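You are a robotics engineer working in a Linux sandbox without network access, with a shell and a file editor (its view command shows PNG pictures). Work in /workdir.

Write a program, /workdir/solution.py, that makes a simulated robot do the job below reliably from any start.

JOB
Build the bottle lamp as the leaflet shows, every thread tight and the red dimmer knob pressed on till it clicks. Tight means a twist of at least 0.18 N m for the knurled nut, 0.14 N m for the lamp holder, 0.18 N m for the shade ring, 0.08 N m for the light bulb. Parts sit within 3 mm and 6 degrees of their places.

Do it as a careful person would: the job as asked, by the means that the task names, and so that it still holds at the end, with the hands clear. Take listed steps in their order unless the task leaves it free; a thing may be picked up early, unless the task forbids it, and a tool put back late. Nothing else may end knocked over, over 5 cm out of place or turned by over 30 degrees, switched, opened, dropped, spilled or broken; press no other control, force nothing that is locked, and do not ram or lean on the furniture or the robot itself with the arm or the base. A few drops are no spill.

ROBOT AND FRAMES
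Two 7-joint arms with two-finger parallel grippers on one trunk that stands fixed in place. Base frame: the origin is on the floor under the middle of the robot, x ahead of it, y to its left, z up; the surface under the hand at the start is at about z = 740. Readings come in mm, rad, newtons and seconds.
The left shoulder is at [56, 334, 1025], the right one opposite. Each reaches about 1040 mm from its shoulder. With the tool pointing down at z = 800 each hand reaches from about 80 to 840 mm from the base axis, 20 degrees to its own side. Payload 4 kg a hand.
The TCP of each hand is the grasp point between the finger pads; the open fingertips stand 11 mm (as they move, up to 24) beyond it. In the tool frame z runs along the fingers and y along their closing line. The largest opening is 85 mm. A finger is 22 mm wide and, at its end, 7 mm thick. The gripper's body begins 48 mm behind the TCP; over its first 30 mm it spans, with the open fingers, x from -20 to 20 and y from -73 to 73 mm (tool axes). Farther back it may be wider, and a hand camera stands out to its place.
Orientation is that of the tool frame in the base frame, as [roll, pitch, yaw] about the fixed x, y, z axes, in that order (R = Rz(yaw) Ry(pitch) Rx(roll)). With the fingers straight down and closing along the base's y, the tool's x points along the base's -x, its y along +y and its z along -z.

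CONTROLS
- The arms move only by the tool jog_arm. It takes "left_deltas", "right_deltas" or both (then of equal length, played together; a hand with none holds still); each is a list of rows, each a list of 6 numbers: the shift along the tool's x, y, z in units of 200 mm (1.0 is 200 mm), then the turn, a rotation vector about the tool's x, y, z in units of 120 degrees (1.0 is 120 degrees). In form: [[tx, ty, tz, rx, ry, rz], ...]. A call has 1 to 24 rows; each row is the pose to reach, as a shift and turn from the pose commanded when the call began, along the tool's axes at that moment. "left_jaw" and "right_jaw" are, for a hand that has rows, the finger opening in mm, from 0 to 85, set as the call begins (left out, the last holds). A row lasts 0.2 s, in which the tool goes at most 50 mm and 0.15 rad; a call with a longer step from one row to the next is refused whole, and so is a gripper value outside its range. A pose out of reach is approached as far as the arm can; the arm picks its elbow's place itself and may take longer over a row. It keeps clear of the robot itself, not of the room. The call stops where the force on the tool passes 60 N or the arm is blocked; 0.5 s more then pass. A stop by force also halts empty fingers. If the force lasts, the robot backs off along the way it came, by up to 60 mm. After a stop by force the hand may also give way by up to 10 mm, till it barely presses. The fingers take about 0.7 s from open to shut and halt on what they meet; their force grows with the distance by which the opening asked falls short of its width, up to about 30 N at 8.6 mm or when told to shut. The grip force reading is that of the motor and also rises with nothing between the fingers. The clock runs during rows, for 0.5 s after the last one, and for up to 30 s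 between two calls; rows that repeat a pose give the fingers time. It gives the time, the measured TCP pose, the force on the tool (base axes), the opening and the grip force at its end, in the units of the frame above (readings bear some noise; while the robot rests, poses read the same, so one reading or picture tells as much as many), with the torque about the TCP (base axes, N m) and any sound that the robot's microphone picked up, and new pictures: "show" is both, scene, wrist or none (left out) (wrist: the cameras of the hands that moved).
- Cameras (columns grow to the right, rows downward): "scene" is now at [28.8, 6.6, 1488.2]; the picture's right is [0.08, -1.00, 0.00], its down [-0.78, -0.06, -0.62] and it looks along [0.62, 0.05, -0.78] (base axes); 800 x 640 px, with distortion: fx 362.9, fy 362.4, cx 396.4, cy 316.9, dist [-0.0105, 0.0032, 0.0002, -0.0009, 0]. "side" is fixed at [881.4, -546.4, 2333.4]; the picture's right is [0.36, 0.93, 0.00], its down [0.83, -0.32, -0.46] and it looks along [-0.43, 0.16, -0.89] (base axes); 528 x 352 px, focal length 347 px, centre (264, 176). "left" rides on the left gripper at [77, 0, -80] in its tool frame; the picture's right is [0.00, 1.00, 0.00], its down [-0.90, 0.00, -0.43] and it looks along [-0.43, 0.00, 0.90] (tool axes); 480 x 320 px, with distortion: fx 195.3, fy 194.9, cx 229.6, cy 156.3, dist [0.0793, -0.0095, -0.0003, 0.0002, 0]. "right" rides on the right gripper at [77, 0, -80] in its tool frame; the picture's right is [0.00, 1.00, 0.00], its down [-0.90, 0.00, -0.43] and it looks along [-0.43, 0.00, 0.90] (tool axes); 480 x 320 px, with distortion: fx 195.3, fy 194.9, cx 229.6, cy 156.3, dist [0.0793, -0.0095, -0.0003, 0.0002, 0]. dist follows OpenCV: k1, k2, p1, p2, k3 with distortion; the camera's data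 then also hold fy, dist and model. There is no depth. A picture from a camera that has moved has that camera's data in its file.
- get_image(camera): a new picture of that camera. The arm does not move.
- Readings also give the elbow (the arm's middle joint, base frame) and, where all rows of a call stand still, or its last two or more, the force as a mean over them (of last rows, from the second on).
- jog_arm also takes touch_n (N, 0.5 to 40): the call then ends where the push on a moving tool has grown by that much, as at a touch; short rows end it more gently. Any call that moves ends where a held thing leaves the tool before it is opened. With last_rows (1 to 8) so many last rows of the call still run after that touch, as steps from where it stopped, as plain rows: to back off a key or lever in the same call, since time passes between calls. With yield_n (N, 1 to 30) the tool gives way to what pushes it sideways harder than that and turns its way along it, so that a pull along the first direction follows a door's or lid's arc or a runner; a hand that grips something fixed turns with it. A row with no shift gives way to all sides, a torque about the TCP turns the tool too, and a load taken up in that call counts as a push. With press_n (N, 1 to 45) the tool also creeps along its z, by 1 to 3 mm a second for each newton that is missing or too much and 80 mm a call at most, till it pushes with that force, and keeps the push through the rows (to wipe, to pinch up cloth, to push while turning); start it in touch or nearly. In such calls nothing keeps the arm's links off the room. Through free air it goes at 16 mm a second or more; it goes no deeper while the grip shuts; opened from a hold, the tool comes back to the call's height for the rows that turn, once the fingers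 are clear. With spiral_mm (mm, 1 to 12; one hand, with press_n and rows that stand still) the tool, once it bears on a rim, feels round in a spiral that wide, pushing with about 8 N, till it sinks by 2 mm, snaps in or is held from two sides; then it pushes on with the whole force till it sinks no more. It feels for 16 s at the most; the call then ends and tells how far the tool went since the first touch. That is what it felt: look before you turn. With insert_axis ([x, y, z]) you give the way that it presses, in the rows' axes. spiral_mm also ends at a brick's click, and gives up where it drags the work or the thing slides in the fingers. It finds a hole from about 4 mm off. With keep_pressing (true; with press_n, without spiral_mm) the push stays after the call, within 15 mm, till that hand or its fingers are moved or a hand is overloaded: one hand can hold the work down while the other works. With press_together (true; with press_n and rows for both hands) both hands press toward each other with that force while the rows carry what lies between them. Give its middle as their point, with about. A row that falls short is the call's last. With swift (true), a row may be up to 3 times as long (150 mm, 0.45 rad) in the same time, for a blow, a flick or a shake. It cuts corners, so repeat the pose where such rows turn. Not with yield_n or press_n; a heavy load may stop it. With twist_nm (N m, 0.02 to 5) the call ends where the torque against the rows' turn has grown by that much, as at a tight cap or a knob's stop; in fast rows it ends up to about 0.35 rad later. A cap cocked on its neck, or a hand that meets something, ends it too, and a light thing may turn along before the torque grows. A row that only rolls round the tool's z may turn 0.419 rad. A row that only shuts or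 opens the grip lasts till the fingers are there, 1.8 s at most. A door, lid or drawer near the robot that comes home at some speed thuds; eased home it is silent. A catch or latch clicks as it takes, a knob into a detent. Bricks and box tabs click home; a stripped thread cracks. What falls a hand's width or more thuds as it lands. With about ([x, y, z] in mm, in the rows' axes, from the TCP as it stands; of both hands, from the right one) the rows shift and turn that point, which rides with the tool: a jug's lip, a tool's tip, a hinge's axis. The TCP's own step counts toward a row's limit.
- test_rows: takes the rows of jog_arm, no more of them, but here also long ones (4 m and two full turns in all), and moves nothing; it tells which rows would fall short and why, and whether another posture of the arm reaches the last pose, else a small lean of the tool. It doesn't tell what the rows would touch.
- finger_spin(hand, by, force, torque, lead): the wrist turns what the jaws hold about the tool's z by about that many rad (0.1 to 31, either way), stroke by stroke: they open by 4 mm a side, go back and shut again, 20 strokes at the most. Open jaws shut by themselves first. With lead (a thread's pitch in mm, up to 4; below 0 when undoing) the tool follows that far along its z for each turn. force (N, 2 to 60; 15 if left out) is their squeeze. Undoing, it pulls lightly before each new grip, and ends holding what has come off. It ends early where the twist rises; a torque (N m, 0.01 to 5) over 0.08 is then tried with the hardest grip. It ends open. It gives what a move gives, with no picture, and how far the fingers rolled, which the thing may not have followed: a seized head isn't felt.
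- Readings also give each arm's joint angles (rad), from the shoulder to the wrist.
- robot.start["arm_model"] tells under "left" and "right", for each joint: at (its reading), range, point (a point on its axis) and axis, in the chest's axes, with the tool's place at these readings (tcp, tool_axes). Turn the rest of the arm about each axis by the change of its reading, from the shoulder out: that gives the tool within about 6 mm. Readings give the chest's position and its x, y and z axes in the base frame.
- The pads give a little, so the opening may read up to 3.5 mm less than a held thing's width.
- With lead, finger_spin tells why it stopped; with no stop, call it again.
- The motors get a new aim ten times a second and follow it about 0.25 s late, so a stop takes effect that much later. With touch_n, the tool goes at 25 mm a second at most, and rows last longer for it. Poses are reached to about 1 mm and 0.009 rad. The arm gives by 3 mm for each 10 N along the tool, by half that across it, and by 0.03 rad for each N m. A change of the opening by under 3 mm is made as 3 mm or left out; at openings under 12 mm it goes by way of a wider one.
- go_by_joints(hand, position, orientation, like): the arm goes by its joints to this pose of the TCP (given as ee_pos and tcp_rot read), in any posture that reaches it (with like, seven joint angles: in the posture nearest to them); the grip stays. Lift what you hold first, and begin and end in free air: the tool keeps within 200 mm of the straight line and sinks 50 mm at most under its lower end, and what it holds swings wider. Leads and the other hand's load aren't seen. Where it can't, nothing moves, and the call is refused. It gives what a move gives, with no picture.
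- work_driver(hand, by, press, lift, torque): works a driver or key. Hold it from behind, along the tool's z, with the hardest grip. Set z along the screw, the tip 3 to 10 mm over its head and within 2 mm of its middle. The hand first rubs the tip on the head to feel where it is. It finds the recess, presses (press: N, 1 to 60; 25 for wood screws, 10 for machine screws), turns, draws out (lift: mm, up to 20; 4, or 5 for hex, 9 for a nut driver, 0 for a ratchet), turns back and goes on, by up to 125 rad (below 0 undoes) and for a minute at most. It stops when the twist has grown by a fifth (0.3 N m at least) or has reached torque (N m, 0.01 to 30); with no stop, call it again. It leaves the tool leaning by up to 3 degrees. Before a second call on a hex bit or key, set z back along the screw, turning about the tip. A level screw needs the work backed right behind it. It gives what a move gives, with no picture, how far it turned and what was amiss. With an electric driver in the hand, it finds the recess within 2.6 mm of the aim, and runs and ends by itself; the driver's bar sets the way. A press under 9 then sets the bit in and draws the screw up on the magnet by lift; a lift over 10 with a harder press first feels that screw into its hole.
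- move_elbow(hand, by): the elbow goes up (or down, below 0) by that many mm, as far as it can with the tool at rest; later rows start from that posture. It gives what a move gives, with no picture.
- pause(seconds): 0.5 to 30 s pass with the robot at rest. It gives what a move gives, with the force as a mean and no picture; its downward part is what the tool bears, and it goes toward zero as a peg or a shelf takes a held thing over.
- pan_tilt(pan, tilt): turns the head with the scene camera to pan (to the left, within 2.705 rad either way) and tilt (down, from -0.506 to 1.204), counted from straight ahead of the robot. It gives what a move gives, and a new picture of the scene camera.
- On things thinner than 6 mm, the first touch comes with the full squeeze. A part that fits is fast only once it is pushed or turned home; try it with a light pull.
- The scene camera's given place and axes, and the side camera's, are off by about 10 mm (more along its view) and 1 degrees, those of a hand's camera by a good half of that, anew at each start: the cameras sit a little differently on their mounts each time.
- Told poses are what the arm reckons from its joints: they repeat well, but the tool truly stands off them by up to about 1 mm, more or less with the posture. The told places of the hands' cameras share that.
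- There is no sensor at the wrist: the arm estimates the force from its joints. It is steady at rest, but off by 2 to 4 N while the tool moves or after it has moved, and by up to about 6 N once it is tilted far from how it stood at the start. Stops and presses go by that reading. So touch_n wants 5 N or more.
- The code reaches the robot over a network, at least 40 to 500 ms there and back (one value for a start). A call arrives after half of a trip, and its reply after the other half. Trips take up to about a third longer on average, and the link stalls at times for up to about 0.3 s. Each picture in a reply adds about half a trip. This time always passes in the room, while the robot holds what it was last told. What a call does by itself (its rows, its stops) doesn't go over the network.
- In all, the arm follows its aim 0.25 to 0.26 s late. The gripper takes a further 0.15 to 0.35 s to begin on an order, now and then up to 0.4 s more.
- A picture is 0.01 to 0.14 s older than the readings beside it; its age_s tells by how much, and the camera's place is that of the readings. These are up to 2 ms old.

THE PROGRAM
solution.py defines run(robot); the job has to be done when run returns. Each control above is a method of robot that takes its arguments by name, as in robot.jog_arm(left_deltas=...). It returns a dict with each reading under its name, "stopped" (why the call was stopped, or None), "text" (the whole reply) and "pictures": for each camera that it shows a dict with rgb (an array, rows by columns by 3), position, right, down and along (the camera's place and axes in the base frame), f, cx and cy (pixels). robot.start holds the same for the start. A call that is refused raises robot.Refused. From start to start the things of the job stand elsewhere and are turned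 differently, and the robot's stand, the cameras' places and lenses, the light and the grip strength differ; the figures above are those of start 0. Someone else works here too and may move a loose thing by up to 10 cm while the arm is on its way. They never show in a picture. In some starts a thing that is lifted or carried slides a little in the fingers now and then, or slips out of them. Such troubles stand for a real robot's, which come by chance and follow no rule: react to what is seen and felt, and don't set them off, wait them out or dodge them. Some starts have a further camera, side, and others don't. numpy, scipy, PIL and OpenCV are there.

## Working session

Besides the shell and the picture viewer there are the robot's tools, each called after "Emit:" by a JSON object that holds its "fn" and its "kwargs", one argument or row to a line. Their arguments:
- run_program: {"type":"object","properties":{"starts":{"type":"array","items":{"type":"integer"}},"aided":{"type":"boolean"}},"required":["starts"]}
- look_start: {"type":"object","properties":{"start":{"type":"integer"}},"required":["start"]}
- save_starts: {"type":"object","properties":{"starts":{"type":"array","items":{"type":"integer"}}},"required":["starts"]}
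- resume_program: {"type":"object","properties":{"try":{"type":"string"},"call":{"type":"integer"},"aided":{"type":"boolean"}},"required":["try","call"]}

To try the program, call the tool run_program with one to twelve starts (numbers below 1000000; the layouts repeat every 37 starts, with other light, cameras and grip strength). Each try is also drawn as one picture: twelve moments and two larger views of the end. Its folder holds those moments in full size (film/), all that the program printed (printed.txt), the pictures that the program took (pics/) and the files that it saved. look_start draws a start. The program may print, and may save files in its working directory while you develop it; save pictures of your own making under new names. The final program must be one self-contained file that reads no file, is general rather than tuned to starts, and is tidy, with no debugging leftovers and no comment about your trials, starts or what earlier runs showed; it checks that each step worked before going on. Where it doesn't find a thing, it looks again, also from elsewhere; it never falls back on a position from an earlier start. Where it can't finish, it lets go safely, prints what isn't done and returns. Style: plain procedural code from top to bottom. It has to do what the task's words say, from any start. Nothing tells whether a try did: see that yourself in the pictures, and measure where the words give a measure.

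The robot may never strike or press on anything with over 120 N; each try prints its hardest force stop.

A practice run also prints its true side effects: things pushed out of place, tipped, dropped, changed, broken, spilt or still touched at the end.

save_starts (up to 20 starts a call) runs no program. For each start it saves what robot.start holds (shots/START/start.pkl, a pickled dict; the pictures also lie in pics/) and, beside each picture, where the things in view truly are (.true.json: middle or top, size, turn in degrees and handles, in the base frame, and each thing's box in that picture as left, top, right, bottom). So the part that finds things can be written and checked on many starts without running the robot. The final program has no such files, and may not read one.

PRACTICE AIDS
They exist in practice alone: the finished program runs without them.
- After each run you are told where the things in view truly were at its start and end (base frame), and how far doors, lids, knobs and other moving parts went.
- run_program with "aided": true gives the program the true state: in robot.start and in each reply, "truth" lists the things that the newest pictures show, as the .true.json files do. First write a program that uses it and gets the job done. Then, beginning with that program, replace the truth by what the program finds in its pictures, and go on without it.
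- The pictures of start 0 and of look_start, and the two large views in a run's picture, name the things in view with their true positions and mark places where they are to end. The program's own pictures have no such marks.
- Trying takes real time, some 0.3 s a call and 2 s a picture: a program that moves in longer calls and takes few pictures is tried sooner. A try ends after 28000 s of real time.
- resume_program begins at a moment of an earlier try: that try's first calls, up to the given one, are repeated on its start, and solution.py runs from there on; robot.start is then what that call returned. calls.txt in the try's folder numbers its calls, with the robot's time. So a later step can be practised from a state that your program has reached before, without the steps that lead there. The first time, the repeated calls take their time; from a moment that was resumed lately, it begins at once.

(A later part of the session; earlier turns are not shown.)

```bash
cd /workdir && ls && cat mk.sh && wc -l src/* && ls runs 2>/dev/null | tail -5; cat dev/d.sh; cat dev/sum.sh
```

```text
dev
mk.sh
pics
runs
shots
solution.py
src
src_bak1
src_bak2
src_bak3
src_bak4
src_bak5
start0
tmp
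#!/bin/bash
# ./mk.sh            -> final program;   ./mk.sh dev/spy.py [more] -> with development additions
cat src/[a-z]_*.py "$@" > solution.py && python3 -c "compile(open('solution.py').read(),'solution.py','exec')"
   116 src/a_base.py
   413 src/b_motion.py
   170 src/c_shapes.py
   286 src/d_vision.py
   116 src/e_calib.py
   263 src/f_find.py
   307 src/g_world.py
   225 src/h_plan.py
   386 src/i_steps.py
  2282 total
031_start13
031_start2
031_start35
031_start36
031_start5
#!/bin/bash
# dev/d.sh run start from-time to-time
awk -v a=${3:-0} -v b=${4:-99999} '$1+0>=a && $1+0<=b && $1 ~ /^[0-9]+$/' /workdir/runs/$1_start$2/detail.txt | sed -e "s/the force on the tool changed by as much as was asked//; s/jog_arm //; s/stopped in //; s/ (left hand)://; s/ (right hand)://; s/{'touch_n': 6.0}/touch/; s/ it sank and bears again, or is held from two sides/sank/; s/the [a-z]* tool went since the first touch://; s/\[\] //; s/score -1.00 //; s/  */ /g; s/the twist at the wrist rose to the torque asked for/TWIST/" | cut -c1-200
#!/bin/bash
# dev/sum.sh RUN : what went wrong in each start
for d in /workdir/runs/$1_start*; do echo "== ${d##*start}: $(tail -2 $d/printed.txt | tr '\n' ' ')"; grep -h "${2:-FAILED\|NOTE\|thud\|!!\|SLID\|spy \|set_down\|pass_over\|slide_lamp}" $d/detail.txt | grep -v '^  *[a-z]' | sed "s/  */ /g; s/'fit_part', //; s/'put_on', //; s/, 'play', 'jog', 'call'//; s/score -1.00 //; s/the force on the tool changed by as much as was asked//" | cut -c1-150 | head -${3:-14}; done
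```

```bash
cd /workdir && export OMP_NUM_THREADS=1 OPENBLAS_NUM_THREADS=1 && ./mk.sh dev/spy.py && python3 dev/smoke.py; cat src/a_base.py src/b_motion.py
```

```text
0 robot time 0, cpu 32
smoke ok
"""Builds the bottle lamp of the leaflet with two arms and their hand cameras.

Lengths are in mm and angles in degrees unless a name says otherwise.
"""
import itertools
import re

import cv2
import numpy as np
from scipy.optimize import least_squares
from scipy.spatial.transform import Rotation

UP = np.array([0.0, 0.0, 1.0])
HANDS = ("left", "right")
TABLE_Z = 740.0
BOARD_Z = 749.0
BOARD_HALF = (170.0, 430.0)
FOOT_TOP = 777.0
SHAFT_RADIUS = 52.0
TRAVEL_Z = 915.0
HOVER = 12.0
GIVE = 0.15  # mm that the arm gives sideways for each newton

# The leaflet's steps: the height of each part's underside on the lamp, and the top of what it goes onto.
STEPS = {
    "knob": (777.0, 786.0), "cup": (777.0, 978.0), "bottle": (781.5, 978.0), "collar": (873.5, 978.0),
    "cap": (893.5, 978.0), "yellow bead": (906.5, 978.0), "spacer": (928.5, 978.0), "green bead": (938.5, 978.0),
    "nut": (956.5, 978.0), "holder": (970.0, 978.0), "carrier": (992.0, 1022.0), "ring": (1001.0, 1022.0),
    "bulb": (1003.0, 1022.0), "shade": (995.0, 1072.0),
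}

# How far each thread runs, its pitch, the twist (N m) for it, and how high above the part's underside the fingertips go.
THREADS = {"nut": (10.0, 1.5, 0.26, 2.5), "holder": (5.0, 1.5, 0.21, 27.0), "ring": (6.0, 2.0, 0.26, 2.5),
           "bulb": (8.0, 2.5, 0.12, 35.0)}

# The stretch of each part, from its underside, that the pads hold, and the best angle between tool and axis.
GRIPS = {
    "foot": (165, 195, 55), "knob": (3, 14, 25), "cup": (0.5, 12.5, 55), "bottle": (92, 120, 35), "collar": (0.5, 13, 30),
    "cap": (0.5, 9.5, 30), "yellow bead": (9, 13, 30), "spacer": (0.5, 9.5, 30), "green bead": (7, 11, 30),
    "nut": (0.5, 10.5, 20), "holder": (25, 52, 30), "carrier": (0.5, 8.5, 10), "ring": (0.5, 11.5, 20),
    "bulb": (46, 50, -35), "shade": (100, 110, 25),
}

STATE = {}


class StepFailed(Exception):
    """A step did not work out; the caller may try it again."""


class LampMoved(StepFailed):
    """The lamp was found elsewhere than expected, and its new place has been noted."""


# ---------------------------------------------------------------- geometry

def unit(v):
    v = np.asarray(v, float)
    return v / np.maximum(np.linalg.norm(v, axis=-1, keepdims=True), 1e-12)


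def wrap(angle):
    return (np.asarray(angle) + 180.0) % 360.0 - 180.0


def heading(v):
    return float(np.degrees(np.arctan2(v[1], v[0])))


def level(angle):
    return np.array([np.cos(np.radians(angle)), np.sin(np.radians(angle)), 0.0])


def angle_between(a, b):
    return float(np.degrees(np.arccos(np.clip(unit(a) @ unit(b), -1, 1))))


def tool_rot(azimuth, tilt=0.0, roll=0.0):
    """Tool pointing down with its camera toward azimuth; tilt swings the fingers that way."""
    angles = np.stack(np.broadcast_arrays(azimuth, roll, -np.asarray(tilt, float)), -1)
    return Rotation.from_euler("ZXY", angles, degrees=True).as_matrix() @ np.diag([1.0, -1.0, -1.0])


def turned_by(angles):
    """Rotations about the upward direction."""
    return Rotation.from_rotvec(np.radians(angles)[..., None] * UP).as_matrix()


def frame_along(axis, start=UP):
    """The least rotation that takes the direction start to axis."""
    cross = np.cross(start, axis)
    if np.linalg.norm(cross) < 1e-9:
        return np.eye(3) if axis @ start > 0 else np.diag([1.0, -1.0, -1.0])
    return Rotation.from_rotvec(unit(cross) * np.arctan2(np.linalg.norm(cross), axis @ start)).as_matrix()


def leaning(azimuth, tilt):
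    return level(azimuth) * np.sin(np.radians(tilt)) + UP * np.cos(np.radians(tilt))


def apart(a, b):
    """Level distance between points."""
    return np.linalg.norm(np.asarray(a)[..., :2] - np.asarray(b)[..., :2], axis=-1)


def circle(radius, count):
    return radius * np.array([level(angle) for angle in np.arange(count) * 360 / count])


def combinations(*values):
    return [grid.ravel().astype(float) for grid in np.meshgrid(*values, indexing="ij")]


def jitter(count):
    """Noise for the merits of choices, so that a step that is tried again is done in another way."""
    return 3.0 * min(STATE["setbacks"], 3) * STATE["random"].random(count)

# ---------------------------------------------------------------- the robot's calls

def call(control, **arguments):
    """Calls the robot, keeps its readings, and notices a click, a catch letting go, or a part leaving the fingers."""
    reply = getattr(STATE["robot"], control)(**arguments)
    if "left_ee_pos" in reply:
        STATE["reply"] = reply
    for sound in re.findall("snap|click|pop", " ".join(re.findall("^heard.*", reply["text"], re.M))):
        STATE["clicked"] = sound != "pop"
    for hand, hold in list(STATE["held"].items()):
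        if opening(hand) < grip_width(hold["name"]) / 2 or hand + " hand): the held thing left" in (reply["stopped"] or ""):
            del STATE["held"][hand]
            STATE["fallen"].add(hold["name"])
            STATE["lost at"][hold["name"]] = pose(hand)[0]
            raise StepFailed("it slipped out of the fingers")
    return reply


def pose(hand):
    reply = STATE["reply"]
    return (np.array(reply[hand + "_ee_pos"], float),
            Rotation.from_euler("xyz", reply[hand + "_tcp_rot"]).as_matrix())


def opening(hand):
    return float(STATE["reply"][hand + "_grip_width"])


def other_hand(hand):
    return HANDS[1 - HANDS.index(hand)]


def jog(hand, poses, jaw=None, **options):
    """Plays up to 24 poses, each a position and an orientation, in one call."""
    origin, axes = STATE["aim"].get(hand) or pose(hand)
    rows = [np.r_[axes.T @ (p - origin) / 200.0,
                  Rotation.from_matrix(axes.T @ r).as_rotvec() / np.radians(120)].tolist() for p, r in poses]
    options[hand + "_deltas"] = rows
    if jaw is not None:
        options[hand + "_jaw"] = float(np.clip(jaw, 0, 85))
    STATE["aim"][hand] = None
    reply = call("jog_arm", **options)
    position, rot = pose(hand)
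    arrived = (np.linalg.norm(position - poses[-1][0]) < 2.5 and not reply["stopped"] and "press_n" not in options
               and Rotation.from_matrix(rot.T @ poses[-1][1]).magnitude() < 0.025)
    STATE["aim"][hand] = poses[-1] if arrived else None
    return arrived


def aim(hand):
    """The pose that the hand was last told to hold."""
    return STATE["aim"].get(hand) or pose(hand)


def line(start, end, step=45.0, turn=7.5):
    """Evenly spaced poses after start up to end."""
    rotvec = Rotation.from_matrix(start[1].T @ end[1]).as_rotvec()
    count = max(1, int(np.ceil(max(np.linalg.norm(end[0] - start[0]) / step, np.degrees(np.linalg.norm(rotvec)) / turn))))
    return [(start[0] + (end[0] - start[0]) * s, start[1] @ Rotation.from_rotvec(rotvec * s).as_matrix())
            for s in np.arange(1, count + 1) / count]


def play(hand, poses, jaw=None, **options):
    """Plays any number of poses; tells whether the hand got to the last one."""
    for first in range(0, len(poses), 24):
        if not jog(hand, poses[first:first + 24], jaw, **options):
            gap = np.linalg.norm(pose(hand)[0] - poses[first:first + 24][-1][0])
            if STATE["reply"]["stopped"] or gap > 8 or first + 24 >= len(poses):
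                return False
        jaw = None
    return True


def move(hand, position, rot=None, jaw=None, step=45.0, **options):
    start = aim(hand)
    end = (np.asarray(position, float), start[1] if rot is None else rot)
    return play(hand, line(start, end, step), jaw, **options)


def shift(hand, by, **options):
    return move(hand, aim(hand)[0] + np.asarray(by, float), **options)


def set_jaw(hand, width):
    jog(hand, [aim(hand)], width)
    return opening(hand)


# ---------------------------------------------------------------- reach

def arm_model(start, hand):
    model = start["arm_model"][hand]
    chest, axes = np.array(start["chest position"]), np.array(start["chest axes"]).T
    points = np.array(model["point"]) @ axes.T + chest
    tcp = axes @ np.array(model["tcp"]) + chest
    return {"at": np.array(model["at"]), "range": np.array(model["range"]), "points": points, "tcp": tcp,
            "axes": unit(np.array(model["axis"]) @ axes.T),
            "rot": Rotation.from_matrix(axes @ np.array(model["tool_axes"]).T).as_matrix(),
            "shoulder": np.array([points[0, 0], points[0, 1], points[1, 2]]),
            "upper": np.linalg.norm(points[3] - points[1]), "fore": np.linalg.norm(points[5] - points[3]),
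            "wrist": np.linalg.norm(tcp - points[5])}


def forward(hand, joints):
    """Tool positions and orientations for rows of joint angles (rad)."""
    arm = STATE["arms"][hand]
    rots, offsets = np.tile(np.eye(3), (len(joints), 1, 1)), np.zeros((len(joints), 3))
    for point, axis, angles in zip(arm["points"], arm["axes"], (joints - arm["at"]).T):
        turns = Rotation.from_rotvec(axis * angles[:, None]).as_matrix()
        offsets = offsets + (rots @ (point - turns @ point)[..., None])[..., 0]
        rots = rots @ turns
    return rots @ arm["tcp"] + offsets, rots @ arm["rot"]


def elbow_up(hand, positions, rots):
    """Elbows, wrists and joint angles (rad) in the arm's usual posture, with the elbow at its highest."""
    arm = STATE["arms"][hand]
    wrists = positions - arm["wrist"] * rots[:, :, 2]
    out = wrists - arm["shoulder"]
    span, flat = np.linalg.norm(out, axis=1), np.hypot(out[:, 0], out[:, 1])
    upper, fore = arm["upper"], arm["fore"]
    bend = np.arccos(np.clip((span ** 2 - upper ** 2 - fore ** 2) / (2 * upper * fore), -1, 1))
    lean = np.arctan2(flat, out[:, 2]) - np.arctan2(fore * np.sin(bend), upper + fore * np.cos(bend))
    swing = np.arctan2(out[:, 1], out[:, 0])
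    ahead = np.stack([np.cos(swing), np.sin(swing), 0 * swing], 1)
    elbows = arm["shoulder"] + upper * (ahead * np.sin(lean)[:, None] + UP * np.cos(lean)[:, None])
    forearm = Rotation.from_euler("ZY", np.stack([swing, lean + bend], 1)).as_matrix()
    local = forearm.transpose(0, 2, 1) @ rots @ np.diag([-1.0, -1.0, 1.0])
    pitch = np.arccos(np.clip(local[:, 2, 2], -1, 1))
    twist, spin = np.arctan2(local[:, 1, 2], local[:, 0, 2]), np.arctan2(local[:, 2, 1], -local[:, 2, 0])
    mirror = 1.0 if hand == "left" else -1.0
    return elbows, wrists, np.stack([-mirror * swing, lean, 0 * lean, bend, mirror * twist, pitch, mirror * spin], 1)


def reach_margin(hand, positions, rots):
    """How far (about rad) each pose stays inside the comfortable joint ranges; below 0 it is not used.

    A nearly straight wrist and a reach across the body, where the wrist may flip over, count from well before their limits.
    """
    _, wrists, joints = elbow_up(hand, positions, rots)
    arm = STATE["arms"][hand]
    span = np.linalg.norm(wrists - arm["shoulder"], axis=1)
    bent, across = joints[:, 5] - 0.2, (230 + wrists[:, 1] * np.sign(arm["shoulder"][1])) / 100
    return np.min([(arm["upper"] + arm["fore"] - 12 - span) / 80, 2.42 - joints[:, 3], 1.95 - joints[:, 5],
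                   2.75 - np.abs(joints[:, 6]), 2.5 - np.abs(joints[:, 4]), 2.0 - np.abs(joints[:, 0]), joints[:, 1] + 0.7,
                   (np.hypot(wrists[:, 0], wrists[:, 1]) - 230) / 100, bent, np.abs(bent) / 2.5, across, np.abs(across) / 9], axis=0)


def reach_merit(hand, stations, rots):
    """For each orientation, how easily the arm serves all its stations: up to 10, or -inf."""
    margin = np.min([reach_margin(hand, positions, rots) for positions in stations], axis=0)
    return np.where(margin > 0, 40 * np.minimum(margin, 0.25), -np.inf)


def usual_joints(hand, place):
    return elbow_up(hand, place[0][None], place[1][None])[2][0]


# ---------------------------------------------------------------- clearance

def fingertip(width):
    """How far the fingertips stand beyond the TCP at this opening."""
    return 24.0 - 57.15 + np.sqrt(57.15 ** 2 - (width / 2 - 5.5) ** 2)


def hand_spheres(width):
    """Spheres (x, y, z, radius in the tool frame) that stand for the hand; the first 24 are its fingers."""
    half, tip = width / 2, fingertip(width)
    fingers = [(x, side * (half + out), tip - back, radius) for side in (-1, 1)
               for out, back, radius, xs in ((3.7, 3.5, 3.7, (-7.3, 0, 7.3)), (7, 12, 7, (-4.5, 0, 4.5)),
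                                             (7, 22, 7.5, (-4.5, 0, 4.5)), (9, 33, 9, (-5, 0, 5))) for x in xs]
    links = [(x, side * y, z, radius) for side in (-1, 1) for x in (-6, 6)
             for y, z, radius in ((half + 14, tip - 47, 13), (half / 2 + 34, tip - 62, 14),
                                  (half / 4 + 48, -60, 15), (half / 2 + 15, -55, 14))]
    body = [(0, y, -68, 20) for y in (-30, 0, 30)] + [(0, 0, -122, 42)] + [(0, 0, z, 47) for z in (-165, -210, -260, -309)]
    box = [(-47, y, z, 12) for y in (-13, 13) for z in (-91, -112)] + [(-54, y, -85, 4) for y in (-18, 0, 18)]
    camera = [(80, y, -100, 21) for y in (-6, 6)] + [(52, 0, -115, 10)] + [(62, y, -156, 22) for y in (-28, 0, 28)]
    return np.array(fingers + links + body + box + camera, float)


def seen_from(thing, points):
    """Level coordinates of points in the frame of the board or the leaflet."""
    return np.moveaxis((np.asarray(points)[..., :2] - STATE[thing]["centre"]) @ STATE[thing]["axes"], -1, 0)


def floor_height(points):
    """Height of the board or the table under these points."""
    x, y = seen_from("board", points)
    return np.where((np.abs(x) <= BOARD_HALF[0]) & (np.abs(y) <= BOARD_HALF[1]), BOARD_Z, TABLE_Z)


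def corner_gap(a, b):
    """Distance from a solid that is bounded two ways, given how far outside each bound a point lies."""
    return np.hypot(np.maximum(a, 0), np.maximum(b, 0)) + np.minimum(np.maximum(a, b), 0)


def post_gaps(centres, radii, posts):
    """Gaps, up to 40, between spheres and upright posts (x, y, radius, bottom, top)."""
    x, y, z = np.moveaxis(centres, -1, 0).astype(np.float32)
    gaps = np.zeros_like(x) + (radii + 40).astype(np.float32)
    near = np.max(radii) + 40
    low, high = centres.reshape(-1, 3).min(0) - near, centres.reshape(-1, 3).max(0) + near
    for px, py, radius, bottom, top in np.asarray(posts, np.float32):
        if low[0] - radius < px < high[0] + radius and low[1] - radius < py < high[1] + radius and low[2] < top and bottom < high[2]:
            gaps = np.minimum(gaps, corner_gap(np.hypot(x - px, y - py) - radius, np.maximum(z - top, bottom - z)))
    return gaps - radii


def floor_gaps(centres, radii):
    x, y = seen_from("board", centres)
    beside = np.maximum(np.abs(x) - BOARD_HALF[0], np.abs(y) - BOARD_HALF[1])
    return np.minimum(centres[..., 2] - TABLE_Z, corner_gap(beside, centres[..., 2] - BOARD_Z)) - radii


def thing_gaps(centres, radii, posts):
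    """Gaps between spheres and the posts, the leaflet, and the cloths at either end of the table."""
    x, y = seen_from("board", centres)
    behind, along = seen_from("leaflet", centres)
    height = centres[..., 2]
    cloths = np.max([np.where(y > 0, 460, 500) - np.abs(y), 50 - x, height - 800], axis=0)
    leaflet = np.max([0.5 * (height - TABLE_Z) - 0.866 * behind - 3, height - 1012, np.abs(along) - 225], axis=0)
    return np.minimum(np.minimum(cloths, leaflet) - radii, post_gaps(centres, radii, posts))


def placed(spheres, positions, rots):
    return positions[:, None] + spheres[:, :3] @ rots.transpose(0, 2, 1), spheres[:, 3]


def hand_gaps(positions, rots, width, posts):
    """Least gaps of the fingers to the floor, of the fingers to things, and of the rest of the hand to either."""
    fingers, rest = (placed(spheres, positions, rots) for spheres in np.split(hand_spheres(width), [24]))
    return (floor_gaps(*fingers).min(1), thing_gaps(*fingers, posts).min(1),
            np.minimum(floor_gaps(*rest), thing_gaps(*rest, posts)).min(1))


def forearm_gaps(hand, positions, rots, posts):
    """Least gap of the forearm, allowing for an elbow that has swung some way to either side."""
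    elbows, wrists, _ = elbow_up(hand, positions, rots)
    aside = unit(np.cross(wrists - STATE["arms"][hand]["shoulder"], UP))
    elbows = elbows[:, None] + 110 * aside[:, None] * np.array([-1, 0, 1])[:, None] - 25 * UP
    centres = np.hstack([wrists[:, None] + share * (elbows - wrists[:, None]) for share in (0.2, 0.4, 0.6, 0.8)])
    return np.minimum(floor_gaps(centres, 62.0), thing_gaps(centres, np.full(12, 62.0), posts)).min(1)


def clearance(hand, positions, rots, width, posts):
    """Least gap of the hand, its load and the forearm to anything."""
    gaps = [*hand_gaps(positions, rots, width, posts), forearm_gaps(hand, positions, rots, posts)]
    if hand in STATE["held"]:
        load = placed(STATE["held"][hand]["spheres"], positions, rots)
        gaps.append(np.minimum(floor_gaps(*load), thing_gaps(*load, posts)).min(1))
    return np.min(gaps, axis=0)


# ---------------------------------------------------------------- travel

def stacked(poses):
    return np.array([p for p, _ in poses]), np.array([r for _, r in poses])


def joint_line(hand, start, end):
    """Closely spaced poses of the tool as the joints go evenly from one pose to the other, the wrist starting as it is wound now."""
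    joints = [usual_joints(hand, start), usual_joints(hand, end)]
    wound = STATE["reply"][hand + "_joint angles"][6] - joints[0][6]
    joints[0][6] += 2 * np.pi * np.sign(wound) * (abs(wound) > 4)
    share = np.linspace(0, 1, 8 + int(25 * np.abs(joints[1] - joints[0]).max()))[:, None]
    positions, rots = forward(hand, joints[0] + share * (joints[1] - joints[0]))
    positions += (start[0] - positions[0]) * (1 - share) + (end[0] - positions[-1]) * share
    return list(zip(positions[1:-1], rots[1:-1])) + [end]


def thin_out(start, poses):
    """Poses along the same path, as far apart as rows may be."""
    positions, rots = stacked([start] + poses)
    turns = Rotation.from_matrix(rots[:-1].transpose(0, 2, 1) @ rots[1:]).as_rotvec()
    steps = np.maximum(np.linalg.norm(np.diff(positions, axis=0), axis=1) / 46, np.linalg.norm(turns, axis=1) / 0.138)
    way = np.r_[0, np.cumsum(steps + 1e-9)]
    rows = []
    for mark in np.linspace(0, way[-1], int(np.ceil(way[-1])) + 1)[1:-1]:
        k = np.searchsorted(way, mark) - 1
        share = (mark - way[k]) / (way[k + 1] - way[k])
        rows.append((positions[k] + share * (positions[k + 1] - positions[k]),
                     rots[k] @ Rotation.from_rotvec(share * turns[k]).as_matrix()))
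    return rows + [poses[-1]]


def plan_path(hand, goal, width):
    """A short path in three legs (up, across, down) that is in reach and keeps clear of things."""
    start, posts = aim(hand), obstacles()
    shoulder = STATE["arms"][hand]["shoulder"]
    ends = clearance(hand, *stacked([start, goal]), width, posts)
    far = np.linalg.norm((goal[0] - start[0])[:2]) > 120

    def risk(poses):
        positions, rots = stacked(poses)
        gaps = clearance(hand, positions, rots, width, posts)
        usual = np.minimum(ends[0] - 2 + 0.15 * np.linalg.norm(positions - start[0], axis=1),
                           ends[1] - 2 + 0.15 * np.linalg.norm(positions - goal[0], axis=1))
        if (gaps < np.minimum(usual - 2, 5.0)).any():
            return np.inf
        return 25.0 * max(0.0, (np.minimum(usual, 24.0) - gaps).max())

    def legs(end):
        inward = unit((shoulder - end[0]) * [1, 1, 0])
        back = unit(-end[1][:, 2] * [1, 1, 0])
        lowest = min(0.0, reach_margin(hand, *stacked([end]))[0]) - 0.05
        asides = (0 * UP, 70 * back, 100 * inward, 200 * inward, -100 * inward)
        found = [(0.0, [end])]
        for first in (50 * UP, -50 * end[1][:, 2], *circle(55.0, 8)):
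            for rise, aside in itertools.product((0, 60, 130, 210, 290, 370), asides):
                knee, top = (end[0] + first, end[1]), (end[0] + first + rise * UP + aside, end[1])
                poses = [end] + line(end, knee, 12.0) + line(knee, top, 12.0)
                if top[0][2] < 1260 and reach_margin(hand, *stacked(poses)).min() > lowest:
                    found.append((np.linalg.norm(first) + rise + np.linalg.norm(aside) + risk(poses), poses))
            found = [(cost, poses) for cost, poses in found if np.isfinite(cost)]
            if len(found) > 4:
                break
        return [(cost + 4 * far * max(0.0, TRAVEL_Z - poses[-1][0][2]), poses) for cost, poses in found]

    ups, downs = legs(start), legs(goal)
    routes = sorted(((a + b + np.linalg.norm(up[-1][0] - down[-1][0]), up, down) for a, up in ups for b, down in downs),
                    key=lambda route: route[0])
    best, best_cost = None, np.inf
    for cost, up, down in routes[:40] + routes[40::max(1, len(routes) // 120)]:
        if cost >= best_cost:
            break
        across = joint_line(hand, up[-1], down[-1])
        cost += risk(across[::2] + across[-1:])
        if cost < best_cost:
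            best, best_cost = up + across + down[::-1], cost
    return best


def raise_elbow(hand):
    lack = elbow_up(hand, *stacked([pose(hand)]))[0][0, 2] - STATE["reply"][hand + "_elbow"][2]
    if lack > 25:
        STATE["aim"][hand] = None
        call("move_elbow", hand=hand, by=float(min(lack + 20, 400)))


def off_pose(hand, position, rot):
    """How far (mm) the hand is from a pose, a degree counting as 1.7 mm."""
    here, facing = pose(hand)
    return max(np.linalg.norm(here - position), 100 * Rotation.from_matrix(facing.T @ rot).magnitude())


def follow(hand, position, rot, jaw=None):
    """Takes the hand along a clear path toward a pose, raising the elbow as it sinks; tells whether it got there."""
    path = plan_path(hand, (position, rot), max(opening(hand), jaw or 0))
    if path is None:
        raise StepFailed("no clear way for the %s hand" % hand)
    rows = thin_out(path[0], path)
    cuts = np.linspace(0, len(rows) - 4, 2 + len(rows) // 18).astype(int) if len(rows) > 8 else [0]
    for first, last in zip(cuts, [*cuts[1:], len(rows)]):
        raise_elbow(hand)
        jog(hand, line(aim(hand), rows[first], 48.0, 8.2) + rows[first + 1:last], jaw)
        if STATE["reply"]["stopped"]:
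            raise StepFailed("the %s hand was stopped on its way" % hand)
        if off_pose(hand, *rows[last - 1]) > 25:
            return False
    return off_pose(hand, position, rot) < 6


def rest_pose(hand):
    return np.array([370.0, 500.0 if hand == "left" else -500.0, 1060.0]), tool_rot(0.0)


def unwind(hand):
    """Takes the hand to its resting place by the joints, if it is not there yet or the arm is twisted out of its usual posture.

    A wrist that has flipped over is rolled back while it is only a little bent.
    """
    position, rot = rest_pose(hand)
    above = np.r_[position[:2], max(position[2] + 25, pose(hand)[0][2])]
    now, usual = np.array(STATE["reply"][hand + "_joint angles"]), usual_joints(hand, (above, rot))
    if np.abs(now - usual).max() > 1.3 or np.linalg.norm(pose(hand)[0] - position) > 30:
        STATE["aim"][hand] = None
        postures = np.array([now, usual, usual] if now[5] < 0 else [usual])
        postures[:-1, 5] = -0.5
        try:
            for joints, there, turned_to in zip(postures, *forward(hand, postures)):
                call("go_by_joints", hand=hand, position=there.tolist(), like=joints.tolist(),
                     orientation=Rotation.from_matrix(turned_to).as_euler("xyz").tolist())
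        except STATE["robot"].Refused:
            move(hand, above, rot)
    if apart(pose(hand)[0], position) > 150:
        raise StepFailed("the %s hand does not get out of the way" % hand)
    STATE["parked"][hand] = True


def park(hand):
    """Takes a hand out to its side, where it is not in the other one's way; an arm that is stuck goes by the joints, high up."""
    position, rot = rest_pose(hand)
    if not follow(hand, position, rot):
        follow(hand, position, pose(hand)[1])
    if apart(pose(hand)[0], position) > 150:
        safe = max(post[4] for post in obstacles()) + 120
        follow(hand, np.r_[pose(hand)[0][:2], safe + 30], pose(hand)[1])
        if pose(hand)[0][2] < safe:
            raise StepFailed("the %s arm is stuck" % hand)
    unwind(hand)


def travel(hand, position, rot, jaw=None):
    """Takes the hand to a pose, by way of its resting place if the arm's posture does not get there."""
    if not STATE["parked"][other_hand(hand)]:
        park(other_hand(hand))
    for _ in range(2):
        STATE["parked"][hand] = False
        if follow(hand, position, rot, jaw):
            return
        park(hand)
    raise StepFailed("the %s hand does not get to its pose" % hand)
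```

```bash
cd /workdir && cat src/i_steps.py
```

```text
# ---------------------------------------------------------------- handling

def settle(hand, position, rot):
    """Moves straight to a pose and takes out what is left of the error."""
    move(hand, position, rot, step=25.0)
    STATE["aim"][hand] = None
    if not STATE["reply"]["stopped"] and np.linalg.norm(pose(hand)[0] - position) > 0.4:
        move(hand, position, rot)
    if np.linalg.norm(pose(hand)[0] - position) > 3:
        raise StepFailed("the %s hand does not get to its pose" % hand)


def reach_down(hand, position, rot):
    """Lowers the open fingers round a part, and goes back if they meet something."""
    above = aim(hand)
    for _ in range(2):
        move(hand, position, rot, step=8.0, touch_n=8.0)
        if np.linalg.norm(pose(hand)[0] - position) < 2.5:
            return
    move(hand, *above)
    raise StepFailed("the fingers met something on their way down")


def grip(hand, name, place):
    """Shuts the fingers on a part and checks by their opening that they hold it."""
    jaw = opening(hand)
    if abs(set_jaw(hand, 0) - grip_width(name)) > 2.6:
        set_jaw(hand, jaw)
        return False
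    position, rot = pose(hand)
    side = rot[:, 1]
    square = frame_along(unit(place["axis"] - side * (side @ place["axis"])), place["axis"])
    centre = place["centre"] - side * (side @ (place["centre"] - position))
    note_hold(hand, name, dict(carried(place, square), centre=centre), abs(place["axis"][2]) > 0.9999)
    STATE["parts"].pop(name, None)
    return True


def pick(name, views, onward, least=-120.0):
    """Picks a loose part up in a way that suits what is to follow; gives the hand, or None if there is no such way."""
    for _ in range(3):
        grasp = plan_grasp(name, onward)
        if grasp is None or grasp["merit"] < least:
            return None
        hand, before = grasp["hand"], STATE["parts"][name]
        travel(hand, grasp["position"] + grasp["lift"], grasp["rot"], grasp["jaw"])
        views = views[-2:] + [look(hand)]
        if not track(name, views):
            raise StepFailed("it is no longer where it was")
        after = STATE["parts"][name]
        axis = after["axis"] * np.sign(after["axis"] @ before["axis"])
        change = after["centre"] - before["centre"]
        if np.linalg.norm(change) < 4 and abs(change[2]) < 1.2 and angle_between(axis, before["axis"]) < 5:
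            break
    rot = frame_along(axis, before["axis"]) @ grasp["rot"]
    position = after["centre"] - rot @ grasp["hold"]["centre"]
    settle(hand, position + grasp["lift"], rot)
    reach_down(hand, position, rot)
    lift = grasp["lift"]
    if not grip(hand, name, carried(grasp["hold"], rot, position)):
        shift(hand, lift)
        raise StepFailed("the fingers did not shut on it")
    if name != "foot" and apart(after["centre"], STATE["parts"]["foot"]["centre"]) < 20:
        lift = UP * max(lift[2], STEPS[name][1] + HOVER - underside(hand))
    shift(hand, lift, step=20.0)
    return hand


def underside(hand):
    return held_place(hand)["centre"][2] - half_height(STATE["held"][hand]["name"])


def release(hand, back=45.0):
    """Opens the fingers a little and draws them back from the part."""
    place = held_place(hand)
    name = STATE["held"].pop(hand)["name"]
    STATE["parts"][name] = place
    set_jaw(hand, grip_width(name) + 10)
    shift(hand, -back * aim(hand)[1][:, 2], step=25.0)


def set_down(hand):
    """Puts the held part on a free spot of the board; if it cannot be set down square, it is let go touching the board."""
    hold = STATE["held"][hand]
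    name = hold["name"]
    merit, position, rot = plan_setting(hand, name, hold)
    if not np.isfinite(merit) or STATE["setbacks"] > 6:
        rot, spots = tool_rot(0.0), free_spots(name)[0]
        position = spots[apart(spots, rest_pose(hand)[0]).argmin()] - rot @ hold["centre"] * [1, 1, 0]
        position[2] += max(fingertip(0), (hold["spheres"][:, 2] + hold["spheres"][:, 3]).max())
    travel(hand, position + 30 * UP, rot)
    move(hand, position - 5 * UP, rot, step=4.0, touch_n=10.0 if name == "foot" else 6.0)
    release(hand)


def pass_over(giver):
    """Passes the held part to the other hand, which then has it by its other end; gives that hand."""
    taker, name = other_hand(giver), STATE["held"][giver]["name"]
    merit, giving, (position, rot) = plan_passing(giver, name, dict(STATE["held"][giver], axis=UP))
    if not np.isfinite(merit):
        raise StepFailed("the hands cannot meet")
    travel(giver, *giving)
    planned = giving[0] + giving[1] @ STATE["held"][giver]["centre"]
    position = position + see_hold(look(giver))["centre"] - planned
    STATE["parked"][giver] = True
    try:
        travel(taker, position - 110 * rot[:, 2], rot, grip_width(name) + 20)
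        settle(taker, position - 35 * rot[:, 2], rot)
        reach_down(taker, position, rot)
        if not grip(taker, name, held_place(giver)):
            raise StepFailed("the other hand did not get hold of it")
        release(giver, 110.0)
        del STATE["parts"][name]
    finally:
        if giver in STATE["held"] and not STATE["parked"][taker]:
            move(taker, position - 110 * rot[:, 2], rot)
        STATE["parked"][giver] = False
    return taker


def fetch(name):
    """Picks a part up so that it can go onto the lamp, turning it over or moving it to a free spot first if need be."""
    for _ in range(3):
        views = [locate(name)]
        if name in STATE["fallen"] and name not in SYMMETRIC and abs(STATE["parts"][name]["axis"][2]) > 0.9:
            views.append(see_which_way_up(name, views[0]))
        hand = pick(name, views, plan_placing, -60.0)
        if hand:
            return hand
        flipped = name not in SYMMETRIC and STATE["parts"][name]["axis"][2] < -0.8
        hand = pick(name, views, plan_passing) if flipped else None
        hand = pass_over(hand) if hand else pick(name, views, plan_setting)
        if not hand:
            break
        set_down(hand)
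    raise StepFailed("there is no way to pick it up")


# ---------------------------------------------------------------- building

def press_down(hand, push, aside=0 * UP, **options):
    position, rot = aim(hand)
    jog(hand, [(position + aside, rot)] * 4, press_n=push, insert_axis=(rot.T @ -UP).tolist(), **options)


def lower_part(hand, name):
    """Slides the held part down to its seat or the start of its thread; tells whether it has come to rest there."""
    goal, searches, start = STEPS[name][0] + run_of(name), 0, pose(hand)[0]
    for _ in range(14):
        before = underside(hand)
        shift(hand, (goal - 4 - before) * UP, step=5.0, touch_n=6.0)
        stuck, left = before - underside(hand) < 1.5, underside(hand) - goal
        if left < (min(0.65 * (STEPS[name][1] - goal), 6.5) if stuck else 1.3):
            return left > -2.8 or name != "bulb"
        if stuck and searches < 2:
            press_down(hand, 8.0, spiral_mm=4.0)
        searches += stuck
        if searches > 2 or apart(pose(hand)[0], start) > 7:
            break
    return False


def press_knob():
    """Presses on the knob with the shut fingers, harder each time and giving way sideways, until it clicks."""
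    top = STATE["parts"]["knob"]["centre"] + half_height("knob") * UP
    merit, hand, position, rot = plan_push(top)
    if not np.isfinite(merit):
        raise StepFailed("no hand gets at it")
    travel(hand, position + 25 * UP, rot, 30)
    view = look(hand)
    see_lamp(view)
    centre = best_move([view], "knob", seat_of("knob")["centre"] + run_of("knob") * UP, UP, level_moves(7.0))[1]
    position[:2] += refine([view], SHAPES["knob"], centre, UP, (3, 3, 0))[0][:2] - top[:2]
    set_jaw(hand, 0)
    settle(hand, position + 12 * UP, rot)
    for _ in range(3):
        if pose(hand)[0][2] > position[2] + 4:
            move(hand, position - 2 * UP, rot, step=3.0, touch_n=6.0)
    for push in (15.0, 24.0, 32.0, 39.0, 45.0, 45.0):
        if not STATE["clicked"]:
            press_down(hand, push, GIVE * np.array(STATE["reply"][hand + "_contact_force"]) * [1, 1, 0])
    if not STATE["clicked"]:
        shift(hand, -2.0 * UP, step=1.0)
    move(hand, position + 25 * UP, rot, step=15.0)
    set_jaw(hand, 30)


def line_up(hand):
    """Brings the held part upright just above its place on the lamp, going by a picture of both."""
    name = STATE["held"][hand]["name"]
    for _ in range(4):
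        merit, position, rot = plan_placing(hand, name, STATE["held"][hand])
        if not np.isfinite(merit):
            break
        travel(hand, position + plan_peek(hand, position, rot), rot)
        view = look(hand)
        place, before = see_hold(view), STATE["parts"]["foot"]["centre"]
        try:
            see_lamp(view, posts_of(name, place))
        except LampMoved:
            continue
        if name == "shade" and apart(before, STATE["parts"]["foot"]["centre"]) < 3.5:
            note_place("foot", upright((before + STATE["parts"]["foot"]["centre"]) / 2))
        if name == "knob" and not find_shaft([view], posts_of(name, place)):
            raise StepFailed("its shaft is not to be seen")
        if angle_between(place["axis"], UP) < 8:
            rot = frame_along(UP, place["axis"]) @ pose(hand)[1]
            centre = np.r_[seat_of(name)["centre"][:2], STEPS[name][1] + HOVER + half_height(name)]
            settle(hand, centre - rot @ STATE["held"][hand]["centre"], rot)
            return
    raise StepFailed("it cannot go onto the lamp as it is held")


def put_on(name):
    """Takes a part from the table to its seat on the lamp."""
    hand = fetch(name)
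    for _ in range(3):
        line_up(hand)
        above = aim(hand)
        if lower_part(hand, name):
            STATE["last put on"] = name
            release(hand)
            return
        move(hand, *above, step=15.0)
    raise StepFailed("it does not go down to its seat")


def screw_down(name):
    """Grips a threaded part from above, turns it until the twist tells that it is tight, and rolls the wrist back."""
    run, pitch, twist, tips = THREADS[name]
    rise = STATE["parts"][name]["centre"][2] - seat_of(name)["centre"][2]
    position = np.r_[seat_of(name)["centre"][:2], STEPS[name][0] + rise + tips + fingertip(grip_width(name))]
    merit, hand, rot = plan_spin(position)
    if not np.isfinite(merit):
        raise StepFailed("no hand gets above it")
    travel(hand, position + 30 * UP, rot, grip_width(name) + 16)
    see_lamp(look(hand))
    position[:2] = seat_of(name)["centre"][:2]
    settle(hand, position + 30 * UP, rot)
    reach_down(hand, position, rot)
    for turns in range(1, 4 + int(run / pitch)):
        stopped = call("finger_spin", hand=hand, by=6.25, lead=pitch, torque=twist)["stopped"]
        STATE["aim"][hand] = None
        if stopped:
            break
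        creep = pose(hand)[0][2] - (position[2] - min(turns * pitch, rise))
        if abs(creep) > 1.0:
            shift(hand, -creep * UP)
    shift(hand, (position[2] + 30 - pose(hand)[0][2]) * UP, jaw=grip_width(name) + 16, step=20.0)
    play(hand, thin_out(aim(hand), joint_line(hand, aim(hand), (position + 30 * UP, rot))))
    return "twist" in (stopped or "")


def may_be_on_lamp(name):
    """Whether an earlier go at this step may have left the part on the lamp."""
    seat = seat_of(name)["centre"]
    if name in STATE["parts"]:
        return apart(STATE["parts"][name]["centre"], seat) < 20
    return name == STATE["last put on"] or apart(STATE["lost at"].get(name, 0 * UP), seat) < 60


def fit_part(name):
    """One step of the leaflet: puts a part on, checks that it sits, and presses it home or tightens it if need be."""
    if STATE["lamp unsure"] or ease_at(STATE["parts"]["foot"]["centre"]) < -1:
        ready_foot("foot")
    if not may_be_on_lamp(name) or see_on_lamp(name) is None:
        put_on(name)
        if see_on_lamp(name) is None and see_on_lamp(name) is None:
            raise StepFailed("it does not sit right on the lamp")
    if name == "knob" and not STATE["clicked"]:
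        press_knob()
        if see_on_lamp(name) is None or not STATE["clicked"]:
            raise StepFailed("it has not clicked home")
    if name in THREADS:
        tight, rise = screw_down(name), see_on_lamp(name)
        if rise is None or rise > 2.5 or not tight:
            raise StepFailed("it is not screwed home yet")


def slide_lamp():
    """Takes the lamp by its bottle, or else its rod, and slides it along the board to where the hands get above it."""
    width = 2 * radius_of("bottle") if "bottle" in STATE["built"] else grip_width("foot")
    way, before = way_to_slide(), STATE["parts"]["foot"]["centre"]
    merit, hand, position, rot = plan_sliding(way, width + 26)
    if not np.isfinite(merit):
        raise StepFailed("no hand gets hold of the lamp")
    travel(hand, position - 60 * rot[:, 2], rot, width + 26)
    see_lamp(look(hand))
    position += STATE["parts"]["foot"]["centre"] - before
    reach_down(hand, position, rot)
    if abs(set_jaw(hand, 0) - width) < 4:
        shift(hand, way, step=6.0)
    set_jaw(hand, width + 26)
    note_place("foot", upright(STATE["parts"]["foot"]["centre"] + (pose(hand)[0] - position) * [1, 1, 0]))
    shift(hand, -60 * rot[:, 2], step=20.0)


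def ready_foot(name):
    """The leaflet's first step: sees that the foot stands within reach, and finds which way it is turned."""
    view = locate(name)
    if ease_at(STATE["parts"][name]["centre"]) < 2:
        if STATE["built"]:
            slide_lamp()
        elif pick(name, [view], plan_setting):
            free_hands()
        view = locate(name)
    top = np.r_[STATE["parts"][name]["centre"][:2], FOOT_TOP]
    if ease_at(top) < 0:
        raise StepFailed("the foot stands out of reach")
    views = [view, look_at(top, SHAFT_RADIUS, (280, 340, 420), 30 if STATE["built"] else 15)]
    if not find_shaft(views, part_posts([name, "knob"])):
        raise StepFailed("the dimmer is not to be seen")
    if "carrier" in STATE["built"]:
        STATE["parts"]["carrier"]["spoke"] = find_spoke(views, "carrier", STATE["parts"]["carrier"])
    STATE["lamp unsure"] = False


# ---------------------------------------------------------------- the job

def free_hands():
    """Sets down what the hands hold, and opens fingers that have shut on nothing or on the rod."""
    for hand in HANDS:
        if hand not in STATE["held"] and opening(hand) < 14:
            set_jaw(hand, 30)
    for hand in list(STATE["held"]):
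        set_down(hand)


def persist(step, name):
    """Tries a step until it has worked; tells whether it has."""
    STATE["looks"] = []
    for setbacks in range(8):
        STATE["setbacks"] = setbacks
        try:
            free_hands()
            step(name)
            return True
        except (StepFailed, STATE["robot"].Refused, ValueError, LookupError) as trouble:
            print("%s: %s" % (name, trouble))
    return False


def about_to_roll_off(name):
    place = STATE["parts"][name]
    return seen_from("board", place["centre"])[0] < -BOARD_HALF[0] and abs(place["axis"][2]) < 0.7


def check_table(_):
    """Takes a closer look at parts that the survey left in doubt, and moves those that might roll off the table onto the board."""
    for name in STEPS if STATE["setbacks"] < 3 else ():
        if name not in STATE["parts"] or not convincing(name, STATE["parts"][name], 0.75) or about_to_roll_off(name):
            view = locate(name)
            if about_to_roll_off(name) and pick(name, [view], plan_setting):
                free_hands()


def leave_start(_):
    """Lifts both hands and takes them out to their sides, elbows up."""
    for hand in HANDS:
        move(hand, np.maximum(pose(hand)[0], [0, -2000, 1085]))
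        unwind(hand)


def withdraw(_):
    for hand in HANDS:
        if not STATE["parked"][hand]:
            park(hand)


def run(robot):
    STATE.clear()
    STATE.update({"robot": robot, "reply": robot.start, "arms": {hand: arm_model(robot.start, hand) for hand in HANDS},
                  "aim": {}, "parked": dict.fromkeys(HANDS, False), "held": {}, "clicked": False,
                  "mounts": {}, "wood": {}, "pictures": {}, "parts": {}, "built": [], "fallen": set(), "lost at": {},
                  "surveyed": False, "lamp unsure": False, "last put on": None, "setbacks": 0,
                  "random": np.random.default_rng(1)})
    set_frame("board", 600.0, 0.0, 0.0)
    set_frame("leaflet", 2000.0, 0.0, 0.0)
    steps = [(leave_start, "start"), (survey, "survey"), (check_table, "table"), (ready_foot, "foot")]
    steps += [(fit_part, name) for name in STEPS]
    while steps and persist(*steps[0]):
        steps.pop(0)
    persist(withdraw, "hands")
    print("Not done: " + ", ".join(name for _, name in steps) if steps else "The lamp is built.")
```

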